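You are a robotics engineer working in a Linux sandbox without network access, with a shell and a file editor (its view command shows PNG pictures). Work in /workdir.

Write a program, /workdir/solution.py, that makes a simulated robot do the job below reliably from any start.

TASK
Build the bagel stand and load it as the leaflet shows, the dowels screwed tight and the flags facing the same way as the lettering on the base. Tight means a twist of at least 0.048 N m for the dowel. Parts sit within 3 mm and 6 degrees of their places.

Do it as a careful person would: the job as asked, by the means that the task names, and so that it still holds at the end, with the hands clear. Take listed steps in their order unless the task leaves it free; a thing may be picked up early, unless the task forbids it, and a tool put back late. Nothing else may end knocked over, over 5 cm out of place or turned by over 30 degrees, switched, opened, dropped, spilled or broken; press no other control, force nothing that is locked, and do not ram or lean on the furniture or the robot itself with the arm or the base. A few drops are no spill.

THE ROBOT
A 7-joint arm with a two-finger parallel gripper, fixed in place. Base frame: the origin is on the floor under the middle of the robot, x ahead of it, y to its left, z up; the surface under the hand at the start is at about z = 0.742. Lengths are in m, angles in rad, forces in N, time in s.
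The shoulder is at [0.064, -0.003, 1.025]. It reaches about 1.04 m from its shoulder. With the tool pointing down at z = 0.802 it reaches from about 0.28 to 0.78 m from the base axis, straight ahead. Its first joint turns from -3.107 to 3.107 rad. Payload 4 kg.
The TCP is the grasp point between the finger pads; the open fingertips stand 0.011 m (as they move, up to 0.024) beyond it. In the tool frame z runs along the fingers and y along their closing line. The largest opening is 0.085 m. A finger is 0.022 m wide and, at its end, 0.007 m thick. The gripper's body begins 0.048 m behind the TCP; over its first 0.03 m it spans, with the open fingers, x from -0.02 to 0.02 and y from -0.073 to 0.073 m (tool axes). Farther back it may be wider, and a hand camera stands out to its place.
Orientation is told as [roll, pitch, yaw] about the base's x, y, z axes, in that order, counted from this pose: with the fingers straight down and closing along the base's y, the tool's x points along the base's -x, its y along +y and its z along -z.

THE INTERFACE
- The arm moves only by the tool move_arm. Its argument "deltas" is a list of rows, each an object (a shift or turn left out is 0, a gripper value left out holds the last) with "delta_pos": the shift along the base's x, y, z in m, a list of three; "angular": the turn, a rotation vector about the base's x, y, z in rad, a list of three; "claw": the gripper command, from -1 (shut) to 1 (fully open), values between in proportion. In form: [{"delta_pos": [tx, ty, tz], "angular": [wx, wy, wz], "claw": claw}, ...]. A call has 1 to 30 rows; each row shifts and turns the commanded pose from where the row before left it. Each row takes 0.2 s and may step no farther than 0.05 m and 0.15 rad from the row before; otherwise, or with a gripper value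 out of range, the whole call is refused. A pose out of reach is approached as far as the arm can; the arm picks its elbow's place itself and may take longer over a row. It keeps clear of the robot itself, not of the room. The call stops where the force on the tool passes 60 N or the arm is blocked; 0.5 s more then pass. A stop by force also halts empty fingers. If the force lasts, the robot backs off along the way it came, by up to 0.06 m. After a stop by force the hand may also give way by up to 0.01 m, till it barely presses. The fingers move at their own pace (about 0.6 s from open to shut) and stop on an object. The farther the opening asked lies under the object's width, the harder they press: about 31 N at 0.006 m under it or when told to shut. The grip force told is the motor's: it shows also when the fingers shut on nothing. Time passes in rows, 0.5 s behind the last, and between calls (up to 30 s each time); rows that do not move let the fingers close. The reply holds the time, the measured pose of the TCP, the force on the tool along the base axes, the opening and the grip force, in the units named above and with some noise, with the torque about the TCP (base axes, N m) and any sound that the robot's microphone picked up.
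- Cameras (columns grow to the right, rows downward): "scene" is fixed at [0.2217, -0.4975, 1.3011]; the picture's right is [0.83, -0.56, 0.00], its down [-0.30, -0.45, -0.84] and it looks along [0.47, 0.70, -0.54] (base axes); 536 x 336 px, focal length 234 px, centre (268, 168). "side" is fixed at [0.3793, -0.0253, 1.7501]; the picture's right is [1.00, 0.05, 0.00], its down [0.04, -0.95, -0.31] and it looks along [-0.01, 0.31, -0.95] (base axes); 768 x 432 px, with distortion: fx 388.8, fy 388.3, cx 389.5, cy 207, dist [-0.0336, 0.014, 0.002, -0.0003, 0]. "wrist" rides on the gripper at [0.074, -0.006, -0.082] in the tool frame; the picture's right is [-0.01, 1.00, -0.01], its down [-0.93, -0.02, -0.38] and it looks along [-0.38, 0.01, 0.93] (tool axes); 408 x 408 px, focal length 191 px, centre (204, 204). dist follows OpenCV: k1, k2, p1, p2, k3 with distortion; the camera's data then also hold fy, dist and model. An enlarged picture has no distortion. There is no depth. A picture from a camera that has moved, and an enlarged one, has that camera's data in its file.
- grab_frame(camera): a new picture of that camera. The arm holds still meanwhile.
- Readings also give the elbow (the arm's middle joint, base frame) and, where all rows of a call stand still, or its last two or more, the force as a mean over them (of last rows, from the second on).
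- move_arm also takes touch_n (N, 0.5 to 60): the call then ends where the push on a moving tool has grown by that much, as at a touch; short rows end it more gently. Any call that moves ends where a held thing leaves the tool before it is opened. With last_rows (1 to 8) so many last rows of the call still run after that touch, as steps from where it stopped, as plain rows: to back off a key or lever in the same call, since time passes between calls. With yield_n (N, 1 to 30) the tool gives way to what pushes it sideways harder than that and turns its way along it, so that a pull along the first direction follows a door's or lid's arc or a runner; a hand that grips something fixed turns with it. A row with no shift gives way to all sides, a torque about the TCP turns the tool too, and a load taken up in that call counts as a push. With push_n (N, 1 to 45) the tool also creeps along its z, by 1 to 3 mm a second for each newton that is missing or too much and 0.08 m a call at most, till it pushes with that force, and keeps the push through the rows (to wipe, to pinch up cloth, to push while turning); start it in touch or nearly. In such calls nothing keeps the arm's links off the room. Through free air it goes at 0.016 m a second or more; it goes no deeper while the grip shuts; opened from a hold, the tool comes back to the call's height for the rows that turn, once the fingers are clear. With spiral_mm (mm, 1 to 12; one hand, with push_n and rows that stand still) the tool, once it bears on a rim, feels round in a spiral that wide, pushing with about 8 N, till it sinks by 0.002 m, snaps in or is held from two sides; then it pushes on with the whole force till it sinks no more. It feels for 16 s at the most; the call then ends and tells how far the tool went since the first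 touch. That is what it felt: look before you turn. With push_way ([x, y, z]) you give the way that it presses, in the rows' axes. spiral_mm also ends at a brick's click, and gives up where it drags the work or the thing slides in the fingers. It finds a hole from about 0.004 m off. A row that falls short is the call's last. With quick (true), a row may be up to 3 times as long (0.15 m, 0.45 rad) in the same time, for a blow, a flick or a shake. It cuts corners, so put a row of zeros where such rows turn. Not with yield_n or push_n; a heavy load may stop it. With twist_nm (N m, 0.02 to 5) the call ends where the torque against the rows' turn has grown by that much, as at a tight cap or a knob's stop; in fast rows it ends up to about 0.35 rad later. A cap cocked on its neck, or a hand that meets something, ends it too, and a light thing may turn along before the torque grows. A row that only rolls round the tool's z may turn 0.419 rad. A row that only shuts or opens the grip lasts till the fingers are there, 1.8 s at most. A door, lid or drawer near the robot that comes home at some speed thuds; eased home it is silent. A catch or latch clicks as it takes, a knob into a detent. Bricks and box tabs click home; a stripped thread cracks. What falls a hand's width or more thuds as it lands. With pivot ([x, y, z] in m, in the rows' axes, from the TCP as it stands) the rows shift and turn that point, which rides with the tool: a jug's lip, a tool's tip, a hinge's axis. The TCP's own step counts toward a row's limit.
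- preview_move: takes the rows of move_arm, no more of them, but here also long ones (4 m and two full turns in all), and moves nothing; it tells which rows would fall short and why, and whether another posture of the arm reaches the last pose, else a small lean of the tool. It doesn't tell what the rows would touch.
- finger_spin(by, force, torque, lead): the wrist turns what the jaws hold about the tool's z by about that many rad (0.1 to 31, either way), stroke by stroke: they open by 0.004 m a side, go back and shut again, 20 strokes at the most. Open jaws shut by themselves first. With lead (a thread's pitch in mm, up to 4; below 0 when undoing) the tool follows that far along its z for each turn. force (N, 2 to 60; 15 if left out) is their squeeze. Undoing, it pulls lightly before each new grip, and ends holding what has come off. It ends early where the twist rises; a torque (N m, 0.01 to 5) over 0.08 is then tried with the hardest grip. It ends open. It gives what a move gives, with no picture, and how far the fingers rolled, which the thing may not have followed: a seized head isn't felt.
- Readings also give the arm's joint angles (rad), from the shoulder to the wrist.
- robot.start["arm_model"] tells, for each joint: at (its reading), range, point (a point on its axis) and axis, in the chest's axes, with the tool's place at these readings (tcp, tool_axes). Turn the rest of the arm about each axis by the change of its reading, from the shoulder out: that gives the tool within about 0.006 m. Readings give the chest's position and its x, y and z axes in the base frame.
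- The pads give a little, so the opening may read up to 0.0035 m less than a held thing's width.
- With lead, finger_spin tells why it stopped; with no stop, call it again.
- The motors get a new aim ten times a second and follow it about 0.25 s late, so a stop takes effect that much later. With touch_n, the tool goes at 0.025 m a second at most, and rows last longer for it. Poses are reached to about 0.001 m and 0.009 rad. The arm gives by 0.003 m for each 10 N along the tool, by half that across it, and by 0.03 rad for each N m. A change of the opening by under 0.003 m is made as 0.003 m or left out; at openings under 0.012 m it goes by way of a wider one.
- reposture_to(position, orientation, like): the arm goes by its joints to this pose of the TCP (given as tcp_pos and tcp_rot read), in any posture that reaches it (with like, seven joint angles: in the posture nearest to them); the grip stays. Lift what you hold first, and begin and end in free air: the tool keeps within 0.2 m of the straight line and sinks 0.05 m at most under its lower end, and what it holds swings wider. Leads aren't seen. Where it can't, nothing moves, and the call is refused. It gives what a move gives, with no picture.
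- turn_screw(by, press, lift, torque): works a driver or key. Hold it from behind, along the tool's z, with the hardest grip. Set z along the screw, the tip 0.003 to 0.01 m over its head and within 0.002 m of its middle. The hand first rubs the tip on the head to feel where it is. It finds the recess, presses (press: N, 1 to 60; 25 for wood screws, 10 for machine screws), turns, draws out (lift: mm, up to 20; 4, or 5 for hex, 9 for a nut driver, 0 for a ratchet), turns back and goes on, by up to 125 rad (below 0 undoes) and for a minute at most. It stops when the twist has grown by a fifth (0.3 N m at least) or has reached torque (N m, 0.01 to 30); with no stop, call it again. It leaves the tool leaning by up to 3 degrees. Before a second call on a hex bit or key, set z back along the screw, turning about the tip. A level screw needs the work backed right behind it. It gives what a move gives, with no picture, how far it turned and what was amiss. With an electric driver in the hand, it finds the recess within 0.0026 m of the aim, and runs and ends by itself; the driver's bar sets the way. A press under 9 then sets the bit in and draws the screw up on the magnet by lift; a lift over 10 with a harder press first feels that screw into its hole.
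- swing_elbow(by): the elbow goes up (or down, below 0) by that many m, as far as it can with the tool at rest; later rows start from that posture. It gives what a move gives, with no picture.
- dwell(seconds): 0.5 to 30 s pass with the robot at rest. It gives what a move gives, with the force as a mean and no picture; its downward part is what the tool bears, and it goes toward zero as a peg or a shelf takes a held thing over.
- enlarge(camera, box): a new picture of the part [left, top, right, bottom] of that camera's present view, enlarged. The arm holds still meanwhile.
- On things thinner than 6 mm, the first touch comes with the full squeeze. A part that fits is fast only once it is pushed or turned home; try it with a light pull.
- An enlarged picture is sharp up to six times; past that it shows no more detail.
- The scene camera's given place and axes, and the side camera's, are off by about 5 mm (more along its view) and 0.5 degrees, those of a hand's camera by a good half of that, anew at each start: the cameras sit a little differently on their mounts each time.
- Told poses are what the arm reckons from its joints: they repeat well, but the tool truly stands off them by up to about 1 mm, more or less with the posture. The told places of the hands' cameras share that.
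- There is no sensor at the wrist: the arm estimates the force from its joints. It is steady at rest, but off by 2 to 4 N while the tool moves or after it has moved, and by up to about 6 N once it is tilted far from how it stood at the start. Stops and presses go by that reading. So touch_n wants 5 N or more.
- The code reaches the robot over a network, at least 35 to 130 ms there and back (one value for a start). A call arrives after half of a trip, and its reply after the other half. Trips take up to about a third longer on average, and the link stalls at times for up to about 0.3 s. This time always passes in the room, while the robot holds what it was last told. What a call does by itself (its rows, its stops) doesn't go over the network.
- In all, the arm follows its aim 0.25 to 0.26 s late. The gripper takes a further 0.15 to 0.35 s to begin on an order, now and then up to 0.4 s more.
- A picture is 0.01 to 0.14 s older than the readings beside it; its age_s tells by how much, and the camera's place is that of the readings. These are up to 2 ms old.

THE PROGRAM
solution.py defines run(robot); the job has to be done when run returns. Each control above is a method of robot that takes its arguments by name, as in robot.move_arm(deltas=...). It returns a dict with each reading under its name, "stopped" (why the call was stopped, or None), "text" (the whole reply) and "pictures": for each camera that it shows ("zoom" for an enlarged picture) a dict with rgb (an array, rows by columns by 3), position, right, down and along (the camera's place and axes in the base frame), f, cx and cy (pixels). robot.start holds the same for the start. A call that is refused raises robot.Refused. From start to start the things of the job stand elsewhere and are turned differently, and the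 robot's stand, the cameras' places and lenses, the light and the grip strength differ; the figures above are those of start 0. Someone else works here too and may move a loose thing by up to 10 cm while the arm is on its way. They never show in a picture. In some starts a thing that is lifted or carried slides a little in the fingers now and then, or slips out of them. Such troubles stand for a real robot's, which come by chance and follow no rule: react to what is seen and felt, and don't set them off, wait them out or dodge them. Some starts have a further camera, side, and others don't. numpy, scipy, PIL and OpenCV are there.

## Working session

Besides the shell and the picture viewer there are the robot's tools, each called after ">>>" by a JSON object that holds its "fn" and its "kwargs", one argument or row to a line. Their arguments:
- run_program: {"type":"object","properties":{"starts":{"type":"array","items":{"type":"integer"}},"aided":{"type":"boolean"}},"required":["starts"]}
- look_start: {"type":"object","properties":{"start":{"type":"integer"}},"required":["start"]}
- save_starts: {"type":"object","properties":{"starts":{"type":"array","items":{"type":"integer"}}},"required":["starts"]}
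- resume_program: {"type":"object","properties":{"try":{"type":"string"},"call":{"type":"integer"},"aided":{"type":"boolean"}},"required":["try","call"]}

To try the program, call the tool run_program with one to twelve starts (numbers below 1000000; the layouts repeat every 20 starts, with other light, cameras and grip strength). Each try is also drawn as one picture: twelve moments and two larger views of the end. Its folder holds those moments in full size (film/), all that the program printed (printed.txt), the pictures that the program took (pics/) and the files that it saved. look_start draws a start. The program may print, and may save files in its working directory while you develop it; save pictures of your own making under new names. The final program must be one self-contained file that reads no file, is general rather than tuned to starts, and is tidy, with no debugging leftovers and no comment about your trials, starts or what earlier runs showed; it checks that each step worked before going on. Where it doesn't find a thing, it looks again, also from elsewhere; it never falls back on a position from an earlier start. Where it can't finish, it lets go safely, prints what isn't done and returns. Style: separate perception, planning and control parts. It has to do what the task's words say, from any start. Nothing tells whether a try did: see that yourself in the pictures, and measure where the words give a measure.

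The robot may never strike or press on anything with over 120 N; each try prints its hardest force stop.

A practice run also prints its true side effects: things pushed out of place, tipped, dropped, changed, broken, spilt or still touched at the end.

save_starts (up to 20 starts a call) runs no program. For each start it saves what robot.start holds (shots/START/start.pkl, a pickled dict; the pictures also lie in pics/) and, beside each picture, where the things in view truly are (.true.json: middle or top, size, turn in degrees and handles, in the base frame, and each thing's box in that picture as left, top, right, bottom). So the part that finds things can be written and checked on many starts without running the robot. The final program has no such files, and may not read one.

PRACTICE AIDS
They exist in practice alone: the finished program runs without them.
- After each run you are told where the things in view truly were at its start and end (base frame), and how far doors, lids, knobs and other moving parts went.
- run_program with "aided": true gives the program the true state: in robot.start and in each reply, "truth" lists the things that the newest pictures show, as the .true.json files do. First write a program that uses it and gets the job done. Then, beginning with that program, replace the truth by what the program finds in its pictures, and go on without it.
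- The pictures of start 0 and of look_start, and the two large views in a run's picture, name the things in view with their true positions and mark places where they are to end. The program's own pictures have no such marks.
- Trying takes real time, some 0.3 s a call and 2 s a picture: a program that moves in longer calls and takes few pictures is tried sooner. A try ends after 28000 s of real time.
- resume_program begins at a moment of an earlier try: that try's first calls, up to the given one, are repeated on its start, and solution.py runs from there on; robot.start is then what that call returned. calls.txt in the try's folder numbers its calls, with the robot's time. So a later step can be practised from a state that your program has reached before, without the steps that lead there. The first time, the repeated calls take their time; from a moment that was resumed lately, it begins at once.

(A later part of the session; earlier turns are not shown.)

```bash
cd /workdir && ls && ls src dev && wc -l src/* solution.py && cat dev/mk.sh && cat dev/res.py && cat dev/drop2.py && cat dev/lg.sh
```

```text
dev
old
pics
runs
shots
solution.py
src
start0
v
dev:
c1.py
cal.py
col.py
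data.py
drop1.py
drop2.py
e1.py
e2.py
e3.py
e4.py
e5.py
e6.py
e7.py
e8.py
e9.py
ed.py
fits.py
harness.py
lg.sh
lib.py
m.py
md.py
mk.sh
mont.py
only_dowels.py
only_flags.py
pics.py
res.py
t1.py
t10.py
t11.py
t12.py
t13.py
t14.py
t15.py
t16.py
t17.py
t18.py
t19.py
t2.py
t20.py
t21.py
t3.py
t4.py
t5.py
t6.py
t7.py
t8.py
t9.py
tr.py
truth.py

src:
1_geometry.py
2_perception.py
3_planning.py
4_control.py
   327 src/1_geometry.py
   720 src/2_perception.py
   704 src/3_planning.py
   708 src/4_control.py
  2565 solution.py
  5024 total
#!/bin/sh
cd /workdir; cat src/[1-4]_*.py dev/harness.py "$@" > solution.py; python3 -c "import ast;ast.parse(open('solution.py').read())"
# usage: res.py RUN NDONE [extra files]: builds solution.py that resumes from the state with NDONE steps done; prints the call
import sys,pickle,zlib,base64,os
x=pickle.load(open('/workdir/runs/%s/x.pkl'%sys.argv[1],'rb'))
c=[k for k,v in x['states'].items() if len(v['done'])==int(sys.argv[2])][0]
open('/tmp/res.py','w').write('\nBLOB=%r\ndef run2(robot):\n    j=Job(robot); restore(j,BLOB); j.prepare=lambda a:None; MAIN(j)\ndef MAIN(j): j.run() if hasattr(j,"run") else j.build()\n'%base64.b64encode(zlib.compress(pickle.dumps(x['states'][c]))))
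os.system('/workdir/dev/mk.sh /tmp/res.py '+' '.join(sys.argv[3:])); print('resume at call',c+x.get('first',0))

# injects a drop on the way to the stand for some parts
DROP=dict(dowel=3,collar=1,bagel=2,flag=3)
_line_up=Fitter.line_up
def line_up(self,step):
    if 'rng' not in EXTRA: EXTRA['rng']=np.random.default_rng(int(self.arm.pose[0,3]*1e5)%9973); EXTRA['dropped']=[]
    rng=EXTRA['rng']; arm,pl=self.arm,self.planner
    if DROP.get(step.kind) and str(step)+str(step.height) not in EXTRA['dropped']:
        DROP[step.kind]-=1; EXTRA['dropped'].append(str(step)+str(step.height)); frac=rng.uniform(-0.1,1.1)
        goal=pl.delivery(step,self.grip,arm.posture)[1].waiting
        r=pl.route(arm.pose,arm.posture,goal,arm.opening,self.load)
        if frac>=1: arm.travel(r,goal)
        else:
            arm.slide(r.lifted,0.03); P=np.array(r.postures); t=frac*(len(P)-1); k=int(t)
            if frac>0: arm.swing(list(P[1:k+1])+[P[k]+(t-k)*(P[k+1]-P[k])])
        arm.set_opening(self.grip.width+0.014); arm.robot.dwell(seconds=2); note('DROPPED',step.kind,self.held.middle.round(2))
        raise Setback('x')
    return _line_up(self,step)
Fitter.line_up=line_up
#!/bin/sh
# compact log: run pattern
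grep -E "$2" /workdir/runs/$1/log.txt | sed -E 's/ q \[[^]]*\]//; s/move_arm //; s/\[ +/[/g; s/ +\]/]/g; s/  +/ /g; s/\{.by.: 28[^}]*\}//; s/the twist at the wrist rose to the/TW/' | cut -c1-${3:-150}
```

```bash
cd /workdir && cat src/1_*.py
```

```text
"""Build the bagel stand and load it as its leaflet shows.

The file has four parts: geometry (frames and the shapes of things), perception
(pictures to poses), planning (poses to grasps and paths) and control (the job).
Poses are 4 x 4 matrices in the base frame; units are m, rad and N.
"""
import copy
import itertools
from contextlib import contextmanager, suppress
from dataclasses import dataclass, field, replace
from functools import cache, cached_property

import cv2
import numpy as np
from scipy.ndimage import maximum_filter
from scipy.optimize import least_squares
from scipy.spatial import ConvexHull
from scipy.spatial.transform import Rotation
from scipy.stats.qmc import Halton

# ======================================================================== geometry

UP = np.array([0.0, 0.0, 1.0])
inverse = np.linalg.inv
norm = np.linalg.norm


def unit(v):
    return v / np.maximum(norm(v, axis=-1, keepdims=True), 1e-12)


def wrap(angle, period=2 * np.pi):
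    return (angle + period / 2) % period - period / 2


def toward(angle):
    """The level unit vector with this bearing."""
    return np.array([np.cos(angle), np.sin(angle), 0.0])


def bearing(v):
    return np.arctan2(v[1], v[0])


def angle_between(a, b):
    return np.arctan2(norm(np.cross(a, b)), a @ b)


def turn(rotation_vector):
    return cv2.Rodrigues(np.asarray(rotation_vector, float))[0]


def turn_vector(axes):
    return Rotation.from_matrix(axes).as_rotvec()


def swing(a, b):
    """The shortest rotation vector that takes direction a to direction b."""
    return unit(np.cross(a, b)) * angle_between(a, b)


def pose_of(position=(0, 0, 0), axes=np.eye(3)):
    pose = np.eye(4)
    pose[:3, :3], pose[:3, 3] = axes, position
    return pose


def upright(position, yaw=0.0):
    return pose_of(position, turn(yaw * UP))


def shifted(pose, shift):
    return pose_of(pose[:3, 3] + shift, pose[:3, :3])


def apply(pose, points):
    return np.asarray(points, float) @ pose[:3, :3].T + pose[:3, 3]


def tilt_of(pose):
    return angle_between(pose[:3, 2], UP)


def level_distance(a, b):
    return norm(a[:2, 3] - b[:2, 3])


def is_near(a, b, distance, angle):
    return norm((a - b)[:3, 3]) < distance and norm(turn_vector(a[:3, :3].T @ b[:3, :3])) < angle


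def circle(radius, z, count=32):
    angles = np.arange(count) * 2 * np.pi / count
    return np.column_stack([radius * np.cos(angles), radius * np.sin(angles), np.full(count, z)])


def lathe(*profile):
    """Points on a solid of revolution whose profile is given as (radius, z) pairs."""
    return np.vstack([circle(radius, z) for radius, z in profile])


def corners(*spans):
    return np.array(list(itertools.product(*spans)), float)


@dataclass
class Solid:
    """A box with rounded upright edges; with the greatest rounding, a cylinder."""
    pose: np.ndarray
    half: np.ndarray
    rounding: float = 0.0

    def distance(self, points):
        """Signed distance of points from the surface."""
        local = np.abs((points - self.pose[:3, 3]) @ self.pose[:3, :3]) - self.half
        across = self._corner(local[..., 0] + self.rounding, local[..., 1] + self.rounding)
        return self._corner(across - self.rounding, local[..., 2])

    def shrunk(self, by):
        return Solid(self.pose, np.maximum(self.half - by, 0), max(self.rounding - by, 0))

    @staticmethod
    def _corner(a, b):
        return np.hypot(np.maximum(a, 0), np.maximum(b, 0)) + np.minimum(np.maximum(a, b), 0)


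def block(length, width, bottom, top):
    return Solid(pose_of((bottom + top) / 2 * UP), np.array([length, width, top - bottom]) / 2)


def cylinder(radius, bottom, top):
    return replace(block(2 * radius, 2 * radius, bottom, top), rounding=radius)


# ---- The kit, at its nominal size. Each part's z runs up its axis as it sits in the stand.

PITCH = 0.09
BASE_LENGTH, BASE_WIDTH, BASE_HEIGHT, INSERT_RADIUS = 0.27, 0.095, 0.030, 0.004
DOWEL_RADIUS, POST_HEIGHT, STUD_RADIUS, STUD_LENGTH = 0.006, 0.135, 0.003, 0.012
THREAD_LEAD_MM, THREAD_TRAVEL = 1.0, 0.004
RACK_FLOOR, RACK_RADIUS, CUP_HEIGHT, CUP_RADIUS = 0.006, 0.03, 0.034, 0.016
COLLAR_RADIUS, COLLAR_HEIGHT, COLLAR_BORE, COLLAR_CHAMFER = 0.027, 0.016, 0.0066, 0.002
BAGEL_RADIUS, BAGEL_HEIGHT, BAGEL_BORE = 0.0296, 0.023, 0.0092
SOCKET_RADIUS, SOCKET_HEIGHT, SOCKET_DEPTH = 0.013, 0.022, 0.018
PLATE_WIDTH, PLATE_HEIGHT, PLATE_THICKNESS = 0.05, 0.03, 0.004
FALLEN_TILT = dict(dowel=np.pi / 2, collar=np.pi, bagel=np.pi, flag=1.92)


@dataclass
class Shape:
    """A thing's form: convex pieces and sharp rims to see it by, solids to keep clear of."""
    pieces: list
    solids: list
    rims: list = field(default_factory=list)
    bore: float = 0.0

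    def scaled(self, k):
        solids = [Solid(pose_of(s.pose[:3, 3] * k), s.half * k, s.rounding * k)
                  for s in self.solids]
        return Shape([p * k for p in self.pieces], solids, [r * k for r in self.rims],
                     self.bore * k)

    @cached_property
    def points(self):
        return np.vstack(self.pieces)

    @property
    def bottom(self):
        return self.points[:, 2].min()

    @property
    def height(self):
        return np.ptp(self.points[:, 2])

    @property
    def middle(self):
        return (self.bottom + self.height / 2) * UP

    def distance(self, points):
        outer = np.min([solid.distance(points) for solid in self.solids], axis=0)
        return np.maximum(outer, self.bore - norm(points[:, :2], axis=1)) if self.bore else outer

    def solids_at(self, pose):
        return [replace(solid, pose=pose @ solid.pose) for solid in self.solids]


def base_shape():
    """Origin: the middle hole. The lettering is on the side toward -y."""
    x, y = np.array([-0.5, 0.5]) * BASE_LENGTH, np.array([-0.5, 0.5]) * BASE_WIDTH
    return Shape([corners(x, y, (-BASE_HEIGHT, 0))],
                 [block(BASE_LENGTH, BASE_WIDTH, -BASE_HEIGHT, 0)], [corners(x, y, (0,))])


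def dowel_shape():
    """Origin: the middle of its top."""
    shaft = lathe((DOWEL_RADIUS, -POST_HEIGHT), (DOWEL_RADIUS, -0.005), (0.004, 0))
    foot = -POST_HEIGHT - STUD_LENGTH
    stud = lathe((STUD_RADIUS, -POST_HEIGHT), (STUD_RADIUS, foot + 0.001), (0.002, foot))
    return Shape([shaft, stud], [cylinder(DOWEL_RADIUS, -POST_HEIGHT, 0)])


def collar_shape():
    """Origin: its middle."""
    top = COLLAR_HEIGHT / 2
    rims = [circle(COLLAR_RADIUS, top), circle(COLLAR_BORE + COLLAR_CHAMFER, top),
            circle(COLLAR_BORE, top - COLLAR_CHAMFER)]
    return Shape([lathe((COLLAR_RADIUS, -top), (COLLAR_RADIUS, top))],
                 [cylinder(COLLAR_RADIUS, -top, top)], rims, COLLAR_BORE)


def bagel_shape():
    """Origin: its middle."""
    top, tube = BAGEL_HEIGHT / 2, (BAGEL_RADIUS - BAGEL_BORE) / 2
    loop = circle(1, 0, 20)[:, [0, 2, 1]]
    section = np.sign(loop) * np.abs(loop) ** 0.85 * [tube, 0, top] + [BAGEL_BORE + tube, 0, 0]
    sections = [section @ turn(a * UP).T for a in np.linspace(0, 2 * np.pi, 25)]
    return Shape([np.vstack(pair) for pair in zip(sections, sections[1:])],
                 [cylinder(BAGEL_RADIUS, -top, top)], bore=BAGEL_BORE)


def flag_shape():
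    """Origin: where the plate meets the socket. The plate runs along x."""
    x, y = np.array([-0.5, 0.5]) * PLATE_WIDTH, np.array([-0.5, 0.5]) * PLATE_THICKNESS
    socket = lathe((SOCKET_RADIUS, -SOCKET_HEIGHT), (SOCKET_RADIUS, 0))
    return Shape([socket, corners(x, y, (0, PLATE_HEIGHT))],
                 [cylinder(SOCKET_RADIUS, -SOCKET_HEIGHT, 0),
                  block(PLATE_WIDTH, PLATE_THICKNESS, 0, PLATE_HEIGHT)])


def kit_shapes(scale):
    makers = dict(base=base_shape, dowel=dowel_shape, collar=collar_shape, bagel=bagel_shape,
                  flag=flag_shape)
    return {kind: make().scaled(scale) for kind, make in makers.items()}


@dataclass(eq=False)
class Thing:
    """A shape at a pose. Below the height hidden_under, it is inside something else.

    A stray is a part that has left its first place, and so may lie any way up.
    """
    kind: str
    colour: str
    shape: Shape
    pose: np.ndarray
    match: float = 0.0
    hidden_under: float = 0.0
    stray: bool = False

    @property
    def position(self):
        return self.pose[:3, 3]

    @property
    def points(self):
        return apply(self.pose, self.shape.points)

    @property
    def middle(self):
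        return apply(self.pose, self.shape.middle)

    @property
    def spine(self):
        """Points along its axis, from its foot to its top."""
        heights = self.shape.bottom + np.linspace(0, self.shape.height, 13)
        return apply(self.pose, np.outer(heights, UP))

    @property
    def pieces(self):
        return [apply(self.pose, piece) for piece in self.shape.pieces]

    @property
    def solids(self):
        return self.shape.solids_at(self.pose)

    def at(self, pose):
        return replace(self, pose=pose)

    def spun(self, angle):
        """The thing turned about its own axis."""
        return self.at(self.pose @ upright((0, 0, 0), angle))

    def resting(self, spot, axes=np.eye(3)):
        """The thing with these axes, its middle over a spot and its lowest point level with it."""
        place = spot - axes @ self.shape.middle
        return self.at(pose_of([*place[:2], spot[2] - (self.shape.points @ axes[2]).min()], axes))

    def overturned(self):
        """The thing with its top and its foot exchanged."""
        return self.at(self.pose @ pose_of(2 * self.shape.middle, turn([0, np.pi, 0])))


# ---- The hand, in the tool frame. The camera stands out toward +x.

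MAX_OPENING, PAD_HALF_WIDTH, PAD_LENGTH = 0.085, 0.011, 0.0375


def hand_axes(heading, lean=0.0):
    """Tool axes with the camera's side toward heading and the fingers leaning out that way."""
    x = np.cos(lean) * toward(heading) + np.sin(lean) * UP
    z = np.sin(lean) * toward(heading) - np.cos(lean) * UP
    return np.column_stack([x, toward(heading - np.pi / 2), z])


def finger_reach(opening):
    """How far the fingertips stand beyond the TCP; they swing forward as they shut."""
    return np.interp(opening, [0.0, 0.02, 0.035, 0.052, 0.07, MAX_OPENING],
                     [0.024, 0.0238, 0.0227, 0.0203, 0.0161, 0.011])


def finger_pieces(opening):
    """Convex pieces of both fingers with their links, each as the corners of a sheared box."""
    tip, inner, pad = finger_reach(opening), opening / 2, (-PAD_HALF_WIDTH, PAD_HALF_WIDTH)
    root = tip - PAD_LENGTH

    def link(x, near, near_z, far, far_z):
        return np.array([(a, y[k], z) for a in (-x, x) for k in (0, 1)
                         for y, z in ((far, far_z), (near, near_z))])

    finger = [corners(pad, (inner, inner + 0.007), (root, tip)),
              corners(pad, (inner + 0.007, inner + 0.014), (root, tip - 0.004)),
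              link(0.015, (inner, inner + 0.016), root, (inner, inner + 0.033), root - 0.01),
              link(0.019, (inner, inner + 0.033), root - 0.01, (0.01, 0.066 + inner / 6), -0.085)]
    return finger + [piece * [1, -1, 1] for piece in finger]


PALM = corners((-0.02, 0.02), (-0.03, 0.03), (-0.1, -0.048))
```

```bash
cd /workdir && sed -n 1,400p src/2_*.py
```

```text
# ====================================================================== perception

# Colour classes: least and most hue (degrees), least saturation, least and most value.
COLOURS = dict(wood=(0, 52, 0.30, 0.05, 0.80), beech=(18, 56, 0.22, 0.15, 9),
               golden=(24, 58, 0.25, 0.25, 9), brown=(-25, 32, 0.22, 0.04, 0.62),
               lime=(56, 102, 0.28, 0.15, 9), yellow=(26, 60, 0.40, 0.22, 9),
               red=(-35, 19, 0.42, 0.16, 9), green=(96, 170, 0.34, 0.08, 0.80))
KIT_COLOURS = dict(dowel=("beech",), collar=("white",), bagel=("golden", "brown", "lime"),
                   flag=("yellow", "red", "green"))
MAP_CELL = 0.002
FAIR_MATCH, SURE_MATCH = 0.55, 0.72


def told_pose(picture):
    axes = np.column_stack([picture[name] for name in ("right", "down", "along")])
    return pose_of(picture["position"], turn(turn_vector(axes)))


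def hull_of(pixels):
    """Indices of the pixels on their convex hull, in order."""
    return cv2.convexHull(pixels.astype(np.float32), returnPoints=False)[:, 0]


def paint_hulls(size, clouds):
    mask = np.zeros(size, np.uint8)
    for pixels in clouds:
        polygon = np.clip(pixels[hull_of(pixels)], -3e4, 3e4)
        cv2.fillConvexPoly(mask, np.round(polygon).astype(np.int32), 1)
    return mask


def sample(image, pixels):
    """Values of an image at fractional pixels; zero outside of it."""
    grid = pixels.reshape(len(pixels), -1, 2).astype(np.float32)
    values = cv2.remap(image, grid, None, cv2.INTER_LINEAR)
    return values.reshape(pixels.shape[:-1] + image.shape[2:])


def paper_colour(rgb):
    """The colour cast of a picture, from its palest pixels that are not burnt out."""
    pixels = rgb.reshape(-1, 3).astype(np.float32)
    pixels = pixels[pixels.max(1) <= max(248, np.percentile(pixels.max(1), 10))]
    pale = np.median(pixels[pixels.min(1) >= np.percentile(pixels.min(1), 75)], axis=0) + 1
    return pale / pale.mean()


class View:
    """A picture of the hand's camera, with its true pose and the region that the hand hides."""

    def __init__(self, picture, mount_error, cast, hand_pieces):
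        self.picture, self.cast = picture, cast
        self.pose = told_pose(picture) @ mount_error
        self.eye, self.f = self.pose[:3, 3], picture["f"]
        self.centre = np.array([picture["cx"], picture["cy"]]) - 0.5
        self.free = np.pad(np.ones(np.subtract(picture["rgb"].shape[:2], 2), np.float32), 1)
        self._hide(hand_pieces)
        self._masks = {}

    def _hide(self, pieces):
        hidden = paint_hulls(self.free.shape, [self.project(piece) for piece in pieces])
        margin = 2 * int(0.006 * self.f) + 3
        self.free = self.free * (1 - cv2.dilate(hidden, np.ones((margin, margin))))

    def without(self, things):
        """The same view with the regions of these things left out."""
        view = copy.copy(self)
        view._hide([piece for thing in things for piece in thing.pieces])
        return view

    def unshaded(self):
        """The same view, with edges only where the colour changes and not where the light does."""
        view = copy.copy(self)
        view.hsv, view.rgb = self.hsv, self.rgb / (self.rgb.mean(axis=2, keepdims=True) + 0.1)
        return view

    @cached_property
    def rgb(self):
        balanced = self.picture["rgb"] / (255 * self.cast)
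        return cv2.GaussianBlur(balanced.astype(np.float32), (0, 0), 0.7)

    @cached_property
    def hsv(self):
        """Hue from -90 to 270 degrees, saturation, and value against the picture's white."""
        hue, saturation, value = cv2.split(cv2.cvtColor(self.rgb, cv2.COLOR_RGB2HSV))
        white = max(np.percentile(self.rgb.min(axis=2), 90), 0.6)
        return (hue + 90) % 360 - 90, saturation, value / np.float32(white)

    def mask(self, colour):
        if colour not in self._masks:
            hue, saturation, value = self.hsv
            if colour == "white":
                found = (saturation < 0.2) & (value > 0.4)
            else:
                first, last, strong, dark, light = COLOURS[colour]
                found = ((hue > first) & (hue < last) & (saturation > strong)
                         & (value > dark) & (value < light))
            self._masks[colour] = found.astype(np.float32)
        return self._masks[colour]

    def project(self, points):
        local = (points - self.eye) @ self.pose[:3, :3]
        return self.centre + self.f * local[..., :2] / np.maximum(local[..., 2:], 0.004)

    def rays(self, pixels):
        flat = (np.asarray(pixels, float) - self.centre) / self.f
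        return unit(flat @ self.pose[:3, :2].T + self.pose[:3, 2])

    def on_level(self, pixels, z):
        rays = self.rays(pixels)
        return self.eye + rays * (z - self.eye[2]) / rays[..., 2:]

    def sees(self, points):
        return sample(self.free, self.project(points)) > 0.99

    def pixel_size(self, point):
        return max((point - self.eye) @ self.pose[:3, 2], 0.02) / self.f


# ---- Fitting a shape's outline to the edges in pictures.

def outline(thing, view, count=110):
    """Points along the outline that the view shows of a thing, with their outward normals."""
    pieces = thing.pieces
    from_above = apply(inverse(thing.pose), view.eye)[2] > thing.shape.points[:, 2].max()
    rims = [apply(thing.pose, rim) for rim in thing.shape.rims if from_above]
    pixels = view.project(thing.points)
    origin, zoom = pixels.min(axis=0), 400 / max(np.ptp(pixels, axis=0).max(), 1)

    def drawn(points):
        return (view.project(points) - origin) * zoom + 10

    def border(cloud):
        flat = drawn(cloud)
        order = hull_of(flat)
        order = np.append(order, order[0])
        loop = cloud[order]
        run = np.append(0, np.cumsum(norm(np.diff(flat[order], axis=0), axis=1)))
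        steps = max(int(run[-1] * count / 1200), 4)
        place = np.interp((np.arange(steps) + 0.5) * run[-1] / steps, run, np.arange(len(run)))
        a, b = loop[place.astype(int)], loop[np.minimum(place.astype(int) + 1, len(loop) - 1)]
        points = a + (b - a) * (place % 1)[:, None]
        normals = unit(np.cross(a - view.eye, b - a))
        return points, normals * np.sign(np.sum(normals * (points - cloud.mean(0)), 1))[:, None]

    points, normals = map(np.vstack, zip(*map(border, pieces)))
    body = paint_hulls((420, 420), [drawn(piece) for piece in pieces])
    outward = unit(drawn(points + 0.001 * normals) - drawn(points))
    bare = sample(body, drawn(points) + 2 * outward) == 0
    points, normals = map(np.vstack, zip((points[bare], normals[bare]), *map(border, rims)))
    exposed = points[:, 2] > thing.hidden_under
    seen = exposed & view.sees(points + 0.001 * normals) & view.sees(points - 0.001 * normals)
    return points[seen], normals[seen], seen.sum() / max(exposed.sum(), 20)


def edges_across(view, points, normals, reach, keep=4):
    """For each point, the offsets along its normal and the weights of the strongest edges."""
    step = max(0.6 * view.pixel_size(points.mean(axis=0)), reach / 30)
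    offsets = step * np.arange(-int(reach / step) - 4, int(reach / step) + 5)
    lines = points[:, None] + offsets[:, None] * normals[:, None]
    along = unit(np.cross(normals, points - view.eye))[:, None] * max(step, 0.0004)
    colours = sum(sample(view.rgb, view.project(lines + k * along)) for k in (-1, 0, 1)) / 3
    visible = view.sees(lines)
    change = norm(colours[:, 2:] - colours[:, :-2], axis=2) * visible[:, 2:] * visible[:, :-2]
    before, middle, after = change[:, :-2], change[:, 1:-1], change[:, 2:]
    peaks = middle * ((middle > before) & (middle >= after))
    between = 0.5 * (after - before) / np.maximum(2 * middle - before - after, 1e-6)
    best = np.argsort(-peaks, axis=1)[:, :keep]
    strength = np.take_along_axis(peaks, best, 1)
    places = np.take_along_axis(offsets[2:-2] + step * np.clip(between, -1, 1), best, 1)
    grain = np.clip(3.5 * np.percentile(middle[middle > 0], 25) if middle.any() else 0, 0.02, 0.06)
    clear = strength ** 3 / (strength ** 3 + grain ** 3)
    return places, clear * (0.6 + 0.4 * strength / np.maximum(strength[:, :1], 1e-6))


def slack(shift=0.0, rise=0.0, tilt=0.0, yaw=0.0):
    """How far a guessed pose may be off: spreads of its shift and turn in the base's axes."""
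    return np.diag([shift, shift, rise, tilt, tilt, yaw])


def edge_evidence(thing, views, spread, share):
    """Outline points' sensitivities to a change of pose, their edges and their precision."""
    found = []
    for view in views:
        points, normals, seen = outline(thing, view)
        if seen < 0.15:
            continue
        gains = np.hstack([normals, np.cross(points - thing.position, normals)]) @ spread
        precision = max(0.0003, 0.6 * view.pixel_size(thing.position))
        reach = 3 * precision + 2.5 * share * np.percentile(norm(gains, axis=1), 90)
        found.append((gains, *edges_across(view, points, normals, reach),
                      np.full(len(points), precision)))
    return [np.concatenate(column) for column in zip(*found)]


def snap_to_edges(evidence, moved, share, tries):
    """The change of pose, in units of its spread, that lays the outline on most edges."""
    gains, places, weights, precision = evidence
    change = np.random.default_rng(0).normal(size=(tries, gains.shape[1])) * share
    change[0] = 0
    blur = 0.5 * share * np.median(norm(gains, axis=1))
    trust = min(1.0, 60 / len(gains))
    for fade in (1, 0.7, 0.5, 0.3, 0.2, 0.1, 0, 0, 0):
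        width = np.hypot(precision, fade * blur)
        misses = places - (change @ gains.T)[..., None]
        pull = weights * np.exp(-0.5 * (misses / width[:, None]) ** 2)
        total = pull.sum(axis=2)
        aim = (pull * places).sum(axis=2) / np.maximum(total, 1e-9)
        weighted = (trust * total / (total + 0.2) / width ** 2)[:, None] * gains.T
        change = np.linalg.solve(weighted @ gains + np.eye(gains.shape[1]),
                                 weighted @ aim[..., None] - moved[:, None])[..., 0]
    merit = pull.max(axis=2).mean(axis=1) - 0.004 * np.sum((moved + change) ** 2, axis=1)
    return change[np.argmax(merit)]


def edge_share(thing, view, points, normals):
    """The share of these outline points that lie on an edge of the picture."""
    near = 0.0007 + 0.7 * view.pixel_size(thing.position)
    places, weights = edges_across(view, points, normals, 3 * near, keep=3)
    return (weights * np.exp(-0.5 * (places / near) ** 4)).max(axis=1).mean()


def colour_share(thing, view):
    """The share of a thing's silhouette that has its colour."""
    floor = [-np.inf, -np.inf, thing.hidden_under]
    body = paint_hulls(view.free.shape, [view.project(np.maximum(p, floor)) for p in thing.pieces])
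    depth = cv2.distanceTransform(body, cv2.DIST_L2, 3) * view.free
    core = depth > min(2 + 0.0007 / view.pixel_size(thing.position), 0.6 * depth.max())
    return view.mask(thing.colour)[core].sum() / max(core.sum(), 1)


def evenness(ring, view):
    """1 where a ring's face changes gently all the way round, 0 where it has holes or print."""
    side = np.sign((view.eye - ring.position) @ ring.pose[:3, 2])
    radius = (ring.shape.bore + ring.shape.solids[0].half[0]) / 2
    crest = apply(ring.pose, circle(radius, side * ring.shape.height / 2, 48))
    light, seen = sample(view.rgb, view.project(crest)).max(axis=1) + 0.1, view.sees(crest)
    jumps = np.abs(light - np.roll(light, 2)) * (seen & np.roll(seen, 2)) / light.max()
    return np.interp(np.percentile(jumps, 88), [0.2, 0.45], [1, 0])


def match_of(thing, views):
    """0 to 1: how well the views bear out a thing's outline and colour."""
    usual_edges, usual_colour = dict(bagel=(0.82, 0.9), dowel=(0.85, 0.9),
                                     flag=(1.0, 0.7)).get(thing.kind, (0.95, 0.85))
    merits, weights = [], []
    for view in views:
        points, normals, seen = outline(thing, view)
        if seen > 0.15:
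            merits.append(min(1.0, edge_share(thing, view, points, normals) / usual_edges)
                          * min(1.0, colour_share(thing, view) / usual_colour)
                          * (evenness(thing, view) if thing.shape.bore else 1))
            weights.append(seen)
    return float(np.dot(merits, weights) / max(sum(weights), 0.3))


def fit(guess, views, spread):
    """The thing moved from its guessed pose to where the views show it, with its match."""
    thing, moved = guess, np.zeros(spread.shape[1])
    for share, tries in ((1.0, 40), (0.35, 12), (0.1, 1)):
        evidence = edge_evidence(thing, views, spread, share)
        if not evidence:
            return replace(guess, match=0.0)
        change = snap_to_edges(evidence, moved, share, tries)
        moved, step = moved + change, spread @ change
        thing = thing.at(pose_of(thing.position + step[:3], turn(step[3:]) @ thing.pose[:3, :3]))
    return replace(thing, match=match_of(thing, views))


def fit_held(guess, view, hand):
    """A thing between the fingers, which may have slid along the pads and turned between them."""
    across, fits = hand[:3, 1], []
    for shift, tilt in ((0.002, 0.015), (0.004, 0.06), (0.006, 0.15)):
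        spread = np.zeros((6, 5))
        spread[:3, :3] = np.column_stack([shift * np.cross(UP, across), 0.001 * across,
                                          0.75 * shift * UP])
        spread[3:, 3:] = np.column_stack([tilt * across,
                                          0.03 * (guess.kind == "flag") * guess.pose[:3, 2]])
        seen = fit(guess, [view], spread)
        if guess.kind == "flag" and seen.match:  # the fingers hide and shade all but some edges
            seen = replace(seen, match=edge_share(seen, view, *outline(seen, view)[:2]) ** 2)
        fits.append(seen)
        if seen.match > 0.85:
            break
    return max(fits, key=lambda thing: thing.match - 0.03 * fits.index(thing))


# ---- Finding things without a guess.

class TableMap:
    """Several views laid over one another on level planes round a point of the table."""

    def __init__(self, views, middle, radius, cell=MAP_CELL):
        self.views, self.cell = views, cell
        self.corner, self.size = middle[:2] - radius, int(2 * radius / cell)
        self._layers = {}

    def lay_out(self, view, image, z):
        plane = np.array([[self.cell, 0, self.corner[0]], [0, self.cell, self.corner[1]],
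                          [0, 0, z]]) - np.outer(view.eye, UP)
        lens = np.array([[view.f, 0, view.centre[0]], [0, view.f, view.centre[1]], UP])
        return cv2.warpPerspective(image, lens @ view.pose[:3, :3].T @ plane, (self.size,) * 2,
                                   flags=cv2.INTER_LINEAR | cv2.WARP_INVERSE_MAP)

    def blend(self, images, z):
        """The mean and the least of what the views show at each cell of a level."""
        seen = np.array([self.lay_out(view, view.free, z) > 0.99 for view in self.views])
        values = np.array([self.lay_out(*pair, z) for pair in zip(self.views, images)])
        mean = (values * seen).sum(axis=0) / np.maximum(seen.sum(axis=0), 1)
        return mean.astype(np.float32), np.where(seen, values, np.float32(1)).min(axis=0)

    def layer(self, colour, z):
        key = colour, round(z, 3)
        if key not in self._layers:
            self._layers[key] = self.blend([view.mask(colour) for view in self.views], z)
        return self._layers[key]

    def stencil(self, thing, z):
        """Which cells round the origin a thing fills at a level, and which lie just outside."""
        half = int((norm(thing.points[:, :2], axis=1).max() + 0.014) / self.cell)
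        x, y = np.meshgrid(*[np.arange(-half, half + 1) * self.cell] * 2)
        cells = np.dstack([x, y, np.full_like(x, z)])
        gap = np.min([solid.distance(cells) for solid in thing.solids], axis=0)
        bore = np.hypot(x, y) - thing.shape.bore if thing.shape.bore else np.ones_like(x)
        areas = [(gap < 0.0003) & (bore > 0.002), (gap > 0.005) & (gap < 0.012), bore < -0.0025]
        return [(area / area.sum()).astype(np.float32) for area in areas if area.any()]

    def likeness(self, thing, z):
        """For each cell, how well the thing's section at a level fits when it stands there."""
        inside, *outside = self.stencil(thing, z)
        mean, least = self.layer(thing.colour, z)
        filled = cv2.filter2D(mean, -1, inside)
        if thing.colour == "white":
            light = self.blend([view.hsv[2] for view in self.views], z)[0]
            face, hole = cv2.filter2D(light, -1, inside), cv2.filter2D(light, -1, outside[1])
            uneven = np.sqrt(np.abs(cv2.filter2D(light ** 2, -1, inside) - face ** 2))
            return filled * np.tanh(4 * (face - hole - 2 * uneven)) * (face > 0.75)
        return filled - np.mean([cv2.filter2D(least, -1, area) for area in outside], axis=0)

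    def candidates(self, thing, levels, yaws, most, least=0.35):
        """The likeliest places for a thing that is given as it would rest over the origin."""
        turned = [thing.at(upright((0, 0, 0), yaw) @ thing.pose) for yaw in yaws]
        scores = np.array([np.mean([self.likeness(t, z) for z in levels], axis=0) for t in turned])
        best = scores.max(axis=0)
        peaks = np.argwhere((best == maximum_filter(best, int(0.04 / self.cell))) & (best > least))
        found = []
        for row, column in sorted(peaks, key=lambda cell: -best[tuple(cell)]):
            guess = turned[np.argmax(scores[:, row, column])]
            shift = np.append(self.corner + self.cell * np.array([column, row]), 0)
            guess = replace(guess, pose=shifted(guess.pose, shift), match=best[row, column])
            if all(level_distance(guess.pose, other.pose) > 0.02 for other in found):
                found.append(guess)
            if len(found) == most:
                break
        return found


def half_turn(steps):
    return np.arange(steps) * np.pi / steps


def base_candidates(views, middle, table, shape, least):
    """Where the base may be, the likeliest first; which end is which stays open."""
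    base = Thing("base", "wood", shape, np.eye(4)).resting(table * UP)
    chart = TableMap(views, middle, 0.6, 2 * MAP_CELL)
    return chart.candidates(base, [base.position[2] - 0.002], half_turn(36), 3, least)


def find_insert(view, guess, reach):
    """The pixel at the middle of the base's dark hole nearest to the guess, or None."""
    grey = view.rgb[..., :2].mean(axis=2)
    dark = (grey < 0.5 * np.median(grey[view.mask("wood") > 0] if view.mask("wood").any() else 0))
    holes = []
    for contour in cv2.findContours(dark.astype(np.uint8), cv2.RETR_LIST, cv2.CHAIN_APPROX_NONE)[0]:
        if len(contour) < 12:
            continue
        rim = (1000 * (view.on_level(contour[:, 0], guess[2]) - guess))[:, :2].astype(np.float32)
        middle, sizes, _ = cv2.fitEllipse(rim)
        radii = np.array(sizes) / 2000 / INSERT_RADIUS
        smooth = abs(cv2.contourArea(rim) - np.pi * np.prod(sizes) / 4) < 0.05 * np.prod(sizes)
        if smooth and 0.6 < radii.min() and radii.max() < min(1.3, 1.2 * radii.min()):
            holes.append(np.append(middle, 0) / 1000)
    nearest = min(holes, key=norm, default=None)
    return None if nearest is None or norm(nearest) > reach else view.project(guess + nearest)


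def hole_places(base_pose, scale):
    return apply(base_pose, np.outer([-1, 0, 1], [PITCH * scale, 0, 0]))


def calibrate(sightings, base_pose):
    """The base's pose, the kit's scale and the camera's mount error that explain the sightings.

    A sighting is (view, number of the hole, its pixel). The worst miss is returned as well.
    """
    first = np.concatenate([base_pose[:3, 3], [bearing(base_pose[:3, 0]), 1], np.zeros(6)])
    doubt = np.array([0.02, 0.02, 0.01, 0.2, 0.05] + [0.003, 0.003, 0.005] + [0.005] * 3)

    def unpack(x):
```

```bash
cd /workdir && sed -n 401,720p src/2_*.py
```

```text
        return upright(x[:3], x[3]), x[4], pose_of(x[5:8], turn(x[8:]))

    def misses(x):
        pose, scale, mount_error = unpack(x)
        holes, errors = hole_places(pose, scale), []
        for view, number, pixel in sightings:
            local = apply(inverse(told_pose(view.picture) @ mount_error), holes[number])
            errors.extend(local[:2] - local[2] * (pixel - view.centre) / view.f)
        return np.array(errors)

    best = least_squares(lambda x: np.append(misses(x) / 0.0002, (x - first) / doubt), first,
                         x_scale=doubt, loss="soft_l1", f_scale=2).x
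    return *unpack(best), np.abs(misses(best)).max()


def side_face(base, side):
    """A grid of points on the middle of the base's long side toward +y (1) or -y (-1)."""
    length, width, height = 2 * base.shape.solids[0].half
    x, z = np.meshgrid(np.linspace(-0.2, 0.2, 200) * length, np.linspace(-0.2, -0.8, 24) * height)
    return apply(base.pose, np.dstack([x, np.full_like(x, side * width / 2), z]))


def lettering_score(view, face):
    """How strongly light and dark strokes alternate all along a side of the base."""
    grey = sample(view.rgb, view.project(face)).min(axis=2)
    strokes = np.abs(cv2.blur(grey, (3, 5)) - cv2.blur(grey, (17, 5)))
    return float(np.median(strokes.mean(axis=0).reshape(10, -1).mean(axis=1)))


BASE_SLACK = slack(0.004, yaw=0.04)
RESTING_SLACK = dict(dowel=slack(0.004, 0.001, tilt=0.04), collar=slack(0.003, 0.0005),
                     bagel=slack(0.003, 0.0002), flag=slack(0.003, 0.0005, yaw=0.2))


def best_of(things):
    return max(things, key=lambda thing: thing.match)


def share_seen(view, thing):
    return view.sees(thing.points[::3]).mean()


def is_gone(thing, views):
    """Whether the views show the place of a thing, and not the thing."""
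    views = [view for view in views if share_seen(view, thing) > 0.9]
    return bool(views) and fit(thing, views, RESTING_SLACK[thing.kind] / 2).match < 0.3


def refine(guess, views, spread, yaws=(0,)):
    """The best fit to those views that show the thing, from a guess that may be turned wrongly."""
    views = sorted(views, key=lambda view: -share_seen(view, guess))[:4]
    if share_seen(views[0], guess) < 0.6:
        return replace(guess, match=0.0)
    starts = [guess.at(pose_of(guess.position, turn(yaw * UP) @ guess.pose[:3, :3])) for yaw in yaws]
    best = best_of(fit(start, views, spread) for start in starts)
    return best_of([best, fit(best, views, spread)]) if 0.25 < best.match < SURE_MATCH else best


def find_standing(chart, part, level):
    """Parts like this one that stand on a level the right way up; dowels stand in their rack."""
    part, yaws, most = part.resting(level * UP), [0], 6
    sections = dict(dowel=(0.45, 0.65, 0.85, 1.0), collar=(0.9,), bagel=(0.55,),
                    flag=(0.2, 0.55, 0.9))[part.kind]
    if part.kind == "dowel":
        part = replace(part, pose=shifted(part.pose, RACK_FLOOR * UP), hidden_under=level + CUP_HEIGHT)
    if part.kind == "flag":
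        yaws, most = half_turn(12), 4
    guesses = chart.candidates(part, level + np.array(sections) * part.shape.height, yaws, most, 0.3)
    return [refine(guess, chart.views, RESTING_SLACK[part.kind], yaws[::4]) for guess in guesses]


def overlap(a, b):
    """Whether two things, as they were found, claim the same room."""
    return any(np.min(solid.distance(other.middle[None])) < 0.003
               for one, other in ((a, b), (b, a)) for solid in one.solids)


def best_distinct(things):
    """The things that match fairly well, without those that overlap a better one."""
    kept = []
    for thing in sorted(things, key=lambda thing: -thing.match):
        if thing.match > FAIR_MATCH and not any(overlap(thing, other) for other in kept):
            kept.append(thing)
    return kept


def kit_parts(shapes):
    return [Thing(kind, colour, shapes[kind], np.eye(4))
            for kind, colours in KIT_COLOURS.items() for colour in colours]


# ---- Finding parts that have fallen, and may lie any way up.

def bare_wood(view, base):
    """Where a view shows the base itself and not something that lies on it."""
    within = cv2.dilate(paint_hulls(view.free.shape, [view.project(base.points)]), np.ones((5, 5)))
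    if not np.any(within * view.free):
        return within
    tone = np.log(cv2.blur(view.rgb, (3, 3)) + 0.04) @ [[1, 0, 0.5], [-1, -1, 0.5], [0, 1, 0]]
    red, blue, light = cv2.split(tone - np.median(tone[within * view.free > 0], axis=0))
    return within * (np.hypot(red / 0.15, blue / 0.3) < 1) * (light < 0.3)


def traces(view, part, base):
    """Where a view shows a part's colour; for a white part, as pale as the table, white's edges."""
    mask, pixel = view.mask(part.colour), float(view.eye[2] - base.position[2]) / view.f
    if part.colour == "white":
        steps = cv2.morphologyEx(view.rgb, cv2.MORPH_GRADIENT, np.ones((3, 3))).mean(axis=2)
        edges = (steps > max(3 * np.median(steps), 0.03)) * cv2.dilate(mask, np.ones((3, 3)))
        distance = cv2.distanceTransform(np.uint8(edges * view.free == 0), cv2.DIST_L2, 3)
        return view.free / (1 + (distance * pixel / 0.002) ** 2)
    mask = cv2.medianBlur(np.float32(mask * (1 - bare_wood(view, base))), 3)
    if part.kind == "flag":  # fill in its letters
        mask = cv2.morphologyEx(mask, cv2.MORPH_CLOSE, np.ones((2 * int(0.002 / pixel) + 3,) * 2))
    return view.free * cv2.blur(mask, (3, 3))


def probes(part, count=70):
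    """Points of a part, from its middle, that leave traces in a view, and points that don't."""
    shape = part.shape
    if part.colour == "white":
        outer, _, bore = shape.rims
        return np.vstack([outer, bore[::3]]), np.vstack([(outer + bore)[::2] / 2, 1.25 * outer[::2]])
    low, high = shape.points.min(axis=0) - 0.01, shape.points.max(axis=0) + 0.01
    cloud = low + (high - low) * Halton(3, scramble=False).random(4000)
    gaps = shape.distance(cloud)
    return [cloud[chosen][:count] - shape.middle
            for chosen in ((gaps < 0) & (gaps > -0.002), (gaps > 0.004) & (gaps < 0.009))]


def tumbled_candidates(views, part, base, low, high):
    """Likely poses of a part that lies in the box between two corners, the likeliest first.

    Random poses are scored by how they cover the part's traces; the best are varied further.
    """
    random = np.random.default_rng(0)
    images = [np.dstack([traces(view, part, base), view.free]) for view in views]
    inside, around = probes(part)

    def traced(points):
        total = sum(sample(image, view.project(points)) for view, image in zip(views, images))
        return (total[..., 0] / np.maximum(total[..., 1], 2)) ** 2 * (points[..., 2] > low[2])

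    def fittest(places, turns):
        axes = turns.as_matrix()
        inner, outer = [traced(places[:, None] + cloud @ axes.transpose(0, 2, 1)).mean(axis=1)
                        for cloud in (inside, around)]
        order = np.argsort(0.7 * outer - inner)
        niches = np.round(np.hstack([places / 0.04, axes[:, :, 2] / 0.6]))[order]
        best = order[np.sort(np.unique(niches, axis=0, return_index=True)[1])[:120]]
        return places[best], turns[best]

    seeds = random.uniform(low, high, (400, 500, 3))
    seeds = seeds[traced(seeds) > 0.5]
    if not len(seeds):
        return []
    turns = Rotation.from_quat(random.normal(size=(8000, 4)))
    places, turns = fittest(random.choice(seeds, 8000) - turns.apply(random.choice(inside, 8000)),
                            turns)
    for step in np.geomspace(0.008, 0.001, 9):
        parents = np.repeat(np.arange(len(places)), 20)
        noise = random.normal(size=(len(parents), 6)) * step
        noise[::20] = 0
        twist = Rotation.from_rotvec(noise[:, 3:] / norm(inside, axis=1).mean())
        places, turns = fittest(places[parents] + noise[:, :3], twist * turns[parents])
    return [part.at(pose_of(place - axes @ part.shape.middle, axes))
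            for place, axes in zip(places, turns.as_matrix())]


def spread_out(things, most, distance, angle=np.inf):
    """The first of the things that differ from one another in place or in their axis."""
    kept = []
    for thing in things:
        if all(norm(thing.middle - other.middle) > distance
               or angle_between(thing.pose[:3, 2], other.pose[:3, 2]) > angle for other in kept):
            kept.append(thing)
    return kept[:most]


def fit_tumbled(guess, views):
    """The best fit from a guess that may be off in any way."""
    angle = 0.008 / np.ptp(guess.shape.points, axis=0).max()
    spread = slack(0.003, 0.003, angle, angle)
    spread[:3, 3:] = angle * np.cross(np.eye(3), guess.position - guess.middle).T
    spins = (0, -0.4, 0.4) if guess.kind == "flag" else (0,)
    return best_of(refine(guess.spun(spin), views, spread) for spin in spins)


def fit_lying_dowel(guess, views):
    """The dowel as fitted by its shaft, then slid and reversed to where its ends are seen."""
    views = [view.unshaded() for view in views]
    shaft = replace(guess.shape, pieces=guess.shape.pieces[:1])
    seen = replace(fit_tumbled(replace(guess, shape=shaft), views), shape=guess.shape)

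    def end_edges(dowel):
        score = 0
        for view in views:
            points, normals, _ = outline(dowel, view, 300)
            ends = np.abs((points - dowel.middle) @ dowel.pose[:3, 2]) > 0.41 * dowel.shape.height
            if ends.any():
                score += ends.sum() * (edge_share(dowel, view, points[ends], normals[ends]) - 0.3)
        return score

    if seen.match < 0.3:
        return seen
    reverse = replace(replace(seen, shape=shaft).overturned(), shape=guess.shape)
    seen = max((dowel.at(dowel.pose @ pose_of(shift * UP)) for dowel in (seen, reverse)
                for shift in np.linspace(-0.015, 0.015, 16)), key=end_edges)
    return fit(seen, views, slack(0.0007, 0.0007, 0.005, 0.005))


def find_tumbled(views, part, base, known, spot, reach):
    """The best match for a part within reach of a spot, other than the things that are known."""
    table, open_views = base.points[:, 2].min(), [view.without(known) for view in views]
    box = np.append(spot[:2] - reach, table), np.append(spot[:2] + reach, table + 0.16)
    guesses = spread_out(tumbled_candidates(open_views, part, base, *box), 5, 0.015, 0.4)
    found = [(fit_lying_dowel if part.kind == "dowel" else fit_tumbled)(guess, views)
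             for guess in guesses]
    return best_of([replace(part, match=0.0)] + [
        thing for thing in found if not any(overlap(thing, other) for other in known)])


def underside_score(bagel, view):
    """Over 0 where the side that is taken for a bagel's top shows the underside's pale patch."""
    facing = unit(view.eye - bagel.position) @ bagel.pose[:3, 2]
    radius, _, top = bagel.shape.solids[0].half
    circles = [apply(bagel.pose, circle(k * radius, np.sign(facing) * top)) for k in (0.57, 0.74)]
    inner, outer = sample(view.rgb, view.project(np.array(circles))).mean(axis=2) + 0.02
    return facing ** 3 * (np.median(np.log(inner / outer)) - 0.13)


def right_way_round(part, views):
    """The part with its top at the true end, which the outline of a round part leaves open."""
    if part.kind == "flag":
        return part
    if part.kind == "bagel":
        reversed_ends = sum(underside_score(part, view) for view in views) > 0
    else:
        reversed_ends = tilt_of(part.pose) > dict(collar=np.pi / 2, dowel=2.9)[part.kind]
    part = part.overturned() if reversed_ends else part
    return part.spun(bearing(part.pose[2]) - np.pi / 2)


def levelled(part, levels):
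    """The part exactly as it can rest on one of the levels, where it is seen nearly so."""
    hinge = unit(np.cross(UP, part.pose[:3, 2]))
    for tilt, level in itertools.product((0, FALLEN_TILT[part.kind]), levels):
        rest = part.resting(np.append(part.middle[:2], level),
                            turn((tilt - tilt_of(part.pose)) * hinge) @ part.pose[:3, :3])
        if np.abs(rest.points - part.points).max() < 0.004:
            return rest
    return part


# ---- Reading the leaflet's "from above" panel. The page is measured in widths of that panel.

PANEL_HEIGHT, PAGE_SIZE, PAGE_MIDDLE = 0.345, np.array([2.37, 1.72]), np.array([-0.56, 0.75])
PANEL_FOOT, PAGE_LEAN = 0.0167, 0.51


@dataclass
class Leaflet:
    """The colours of the bagels and flags on the posts from left to right, and the board."""
    bagels: tuple
    flags: tuple
    board: list
    match: float


def dark_quadrangles(view):
    """Corners of the dark four-sided patches that lie wholly in a view."""
    _, saturation, value = view.hsv
    dark = (value * (1 - saturation) < 0.4).astype(np.uint8)
    dark = cv2.morphologyEx(dark, cv2.MORPH_OPEN, np.ones((3, 3)))
    for contour in cv2.findContours(dark, cv2.RETR_LIST, cv2.CHAIN_APPROX_NONE)[0]:
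        rough = cv2.approxPolyDP(contour, 0.025 * cv2.arcLength(contour, True), True)[:, 0]
        pixels = contour[:, 0].astype(np.float32)
        if len(rough) != 4 or cv2.contourArea(contour) < 1200 or sample(view.free, pixels).min() < 1:
            continue
        sides = []
        for a, b in zip(rough, np.roll(rough, -1, axis=0)):
            along = (pixels - a) @ unit(b - a) / norm(b - a)
            off = norm(pixels - a - np.outer(along, b - a), axis=1)
            on_side = np.vstack([pixels[(np.abs(along - 0.5) < 0.4) & (off < 5)], a, b])
            dx, dy, x, y = cv2.fitLine(on_side, cv2.DIST_HUBER, 0, 0.01, 0.01)[:, 0]
            sides.append(np.cross([x, y, 1], [dx, dy, 0]))
        crossings = np.cross(np.roll(sides, 1, axis=0), sides)
        yield crossings[:, :2] / crossings[:, 2:]


def colour_order(view, page, radius, colours):
    """Which colour each of the panel's three discs has at a radius, and how clearly so."""
    ring = circle(radius, 0)
    ring = ring[np.abs(ring[:, 1]) > 0.4 * radius]
    discs = [cv2.perspectiveTransform((ring[None, :, :2] + [x, PANEL_HEIGHT / 2]), page)[0]
             for x in (-1 / 3, 0, 1 / 3)]
    return max((np.mean([sample(view.mask(colour), disc) for colour, disc in zip(order, discs)]),
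                order) for order in itertools.permutations(colours))


def read_leaflets(view, table):
    """What the view shows of panels with three loaded posts, on a board that stands on the table."""
    panel = np.array([[-0.5, 0, 0], [0.5, 0, 0], [0.5, PANEL_HEIGHT, 0], [-0.5, PANEL_HEIGHT, 0]])
    for quadrangle, first in itertools.product(dark_quadrangles(view), range(4)):
        pixels = np.roll(quadrangle, first, axis=0)
        left, right = view.on_level(pixels[:2], table + PANEL_FOOT)
        width = norm(right - left)
        pose = pose_of((left + right) / 2,
                       turn(bearing(right - left) * UP) @ turn([np.pi / 2 - PAGE_LEAN, 0, 0]))
        miss = np.abs(view.project(apply(pose, panel * width)) - pixels).max()
        if not 0.1 < width < 0.3 or miss > 0.12 * norm(pixels[1] - pixels[0]):
            continue
        page = cv2.getPerspectiveTransform(np.float32(panel[:, :2]), np.float32(pixels))
        bagel_match, bagels = colour_order(view, page, 0.075, KIT_COLOURS["bagel"])
        flag_match, flags = colour_order(view, page, 0.022, KIT_COLOURS["flag"])
        middle, half = PAGE_MIDDLE * width, PAGE_SIZE * width / 2
        board = [Solid(pose @ pose_of([*middle, -0.002]), np.append(half, 0.006)),
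                 Solid(pose @ pose_of([*middle, -0.04]), np.append(half - 0.03, 0.03))]
        if min(bagel_match, flag_match) > FAIR_MATCH:
            yield Leaflet(bagels, flags, board, bagel_match + flag_match - miss / 20)
```

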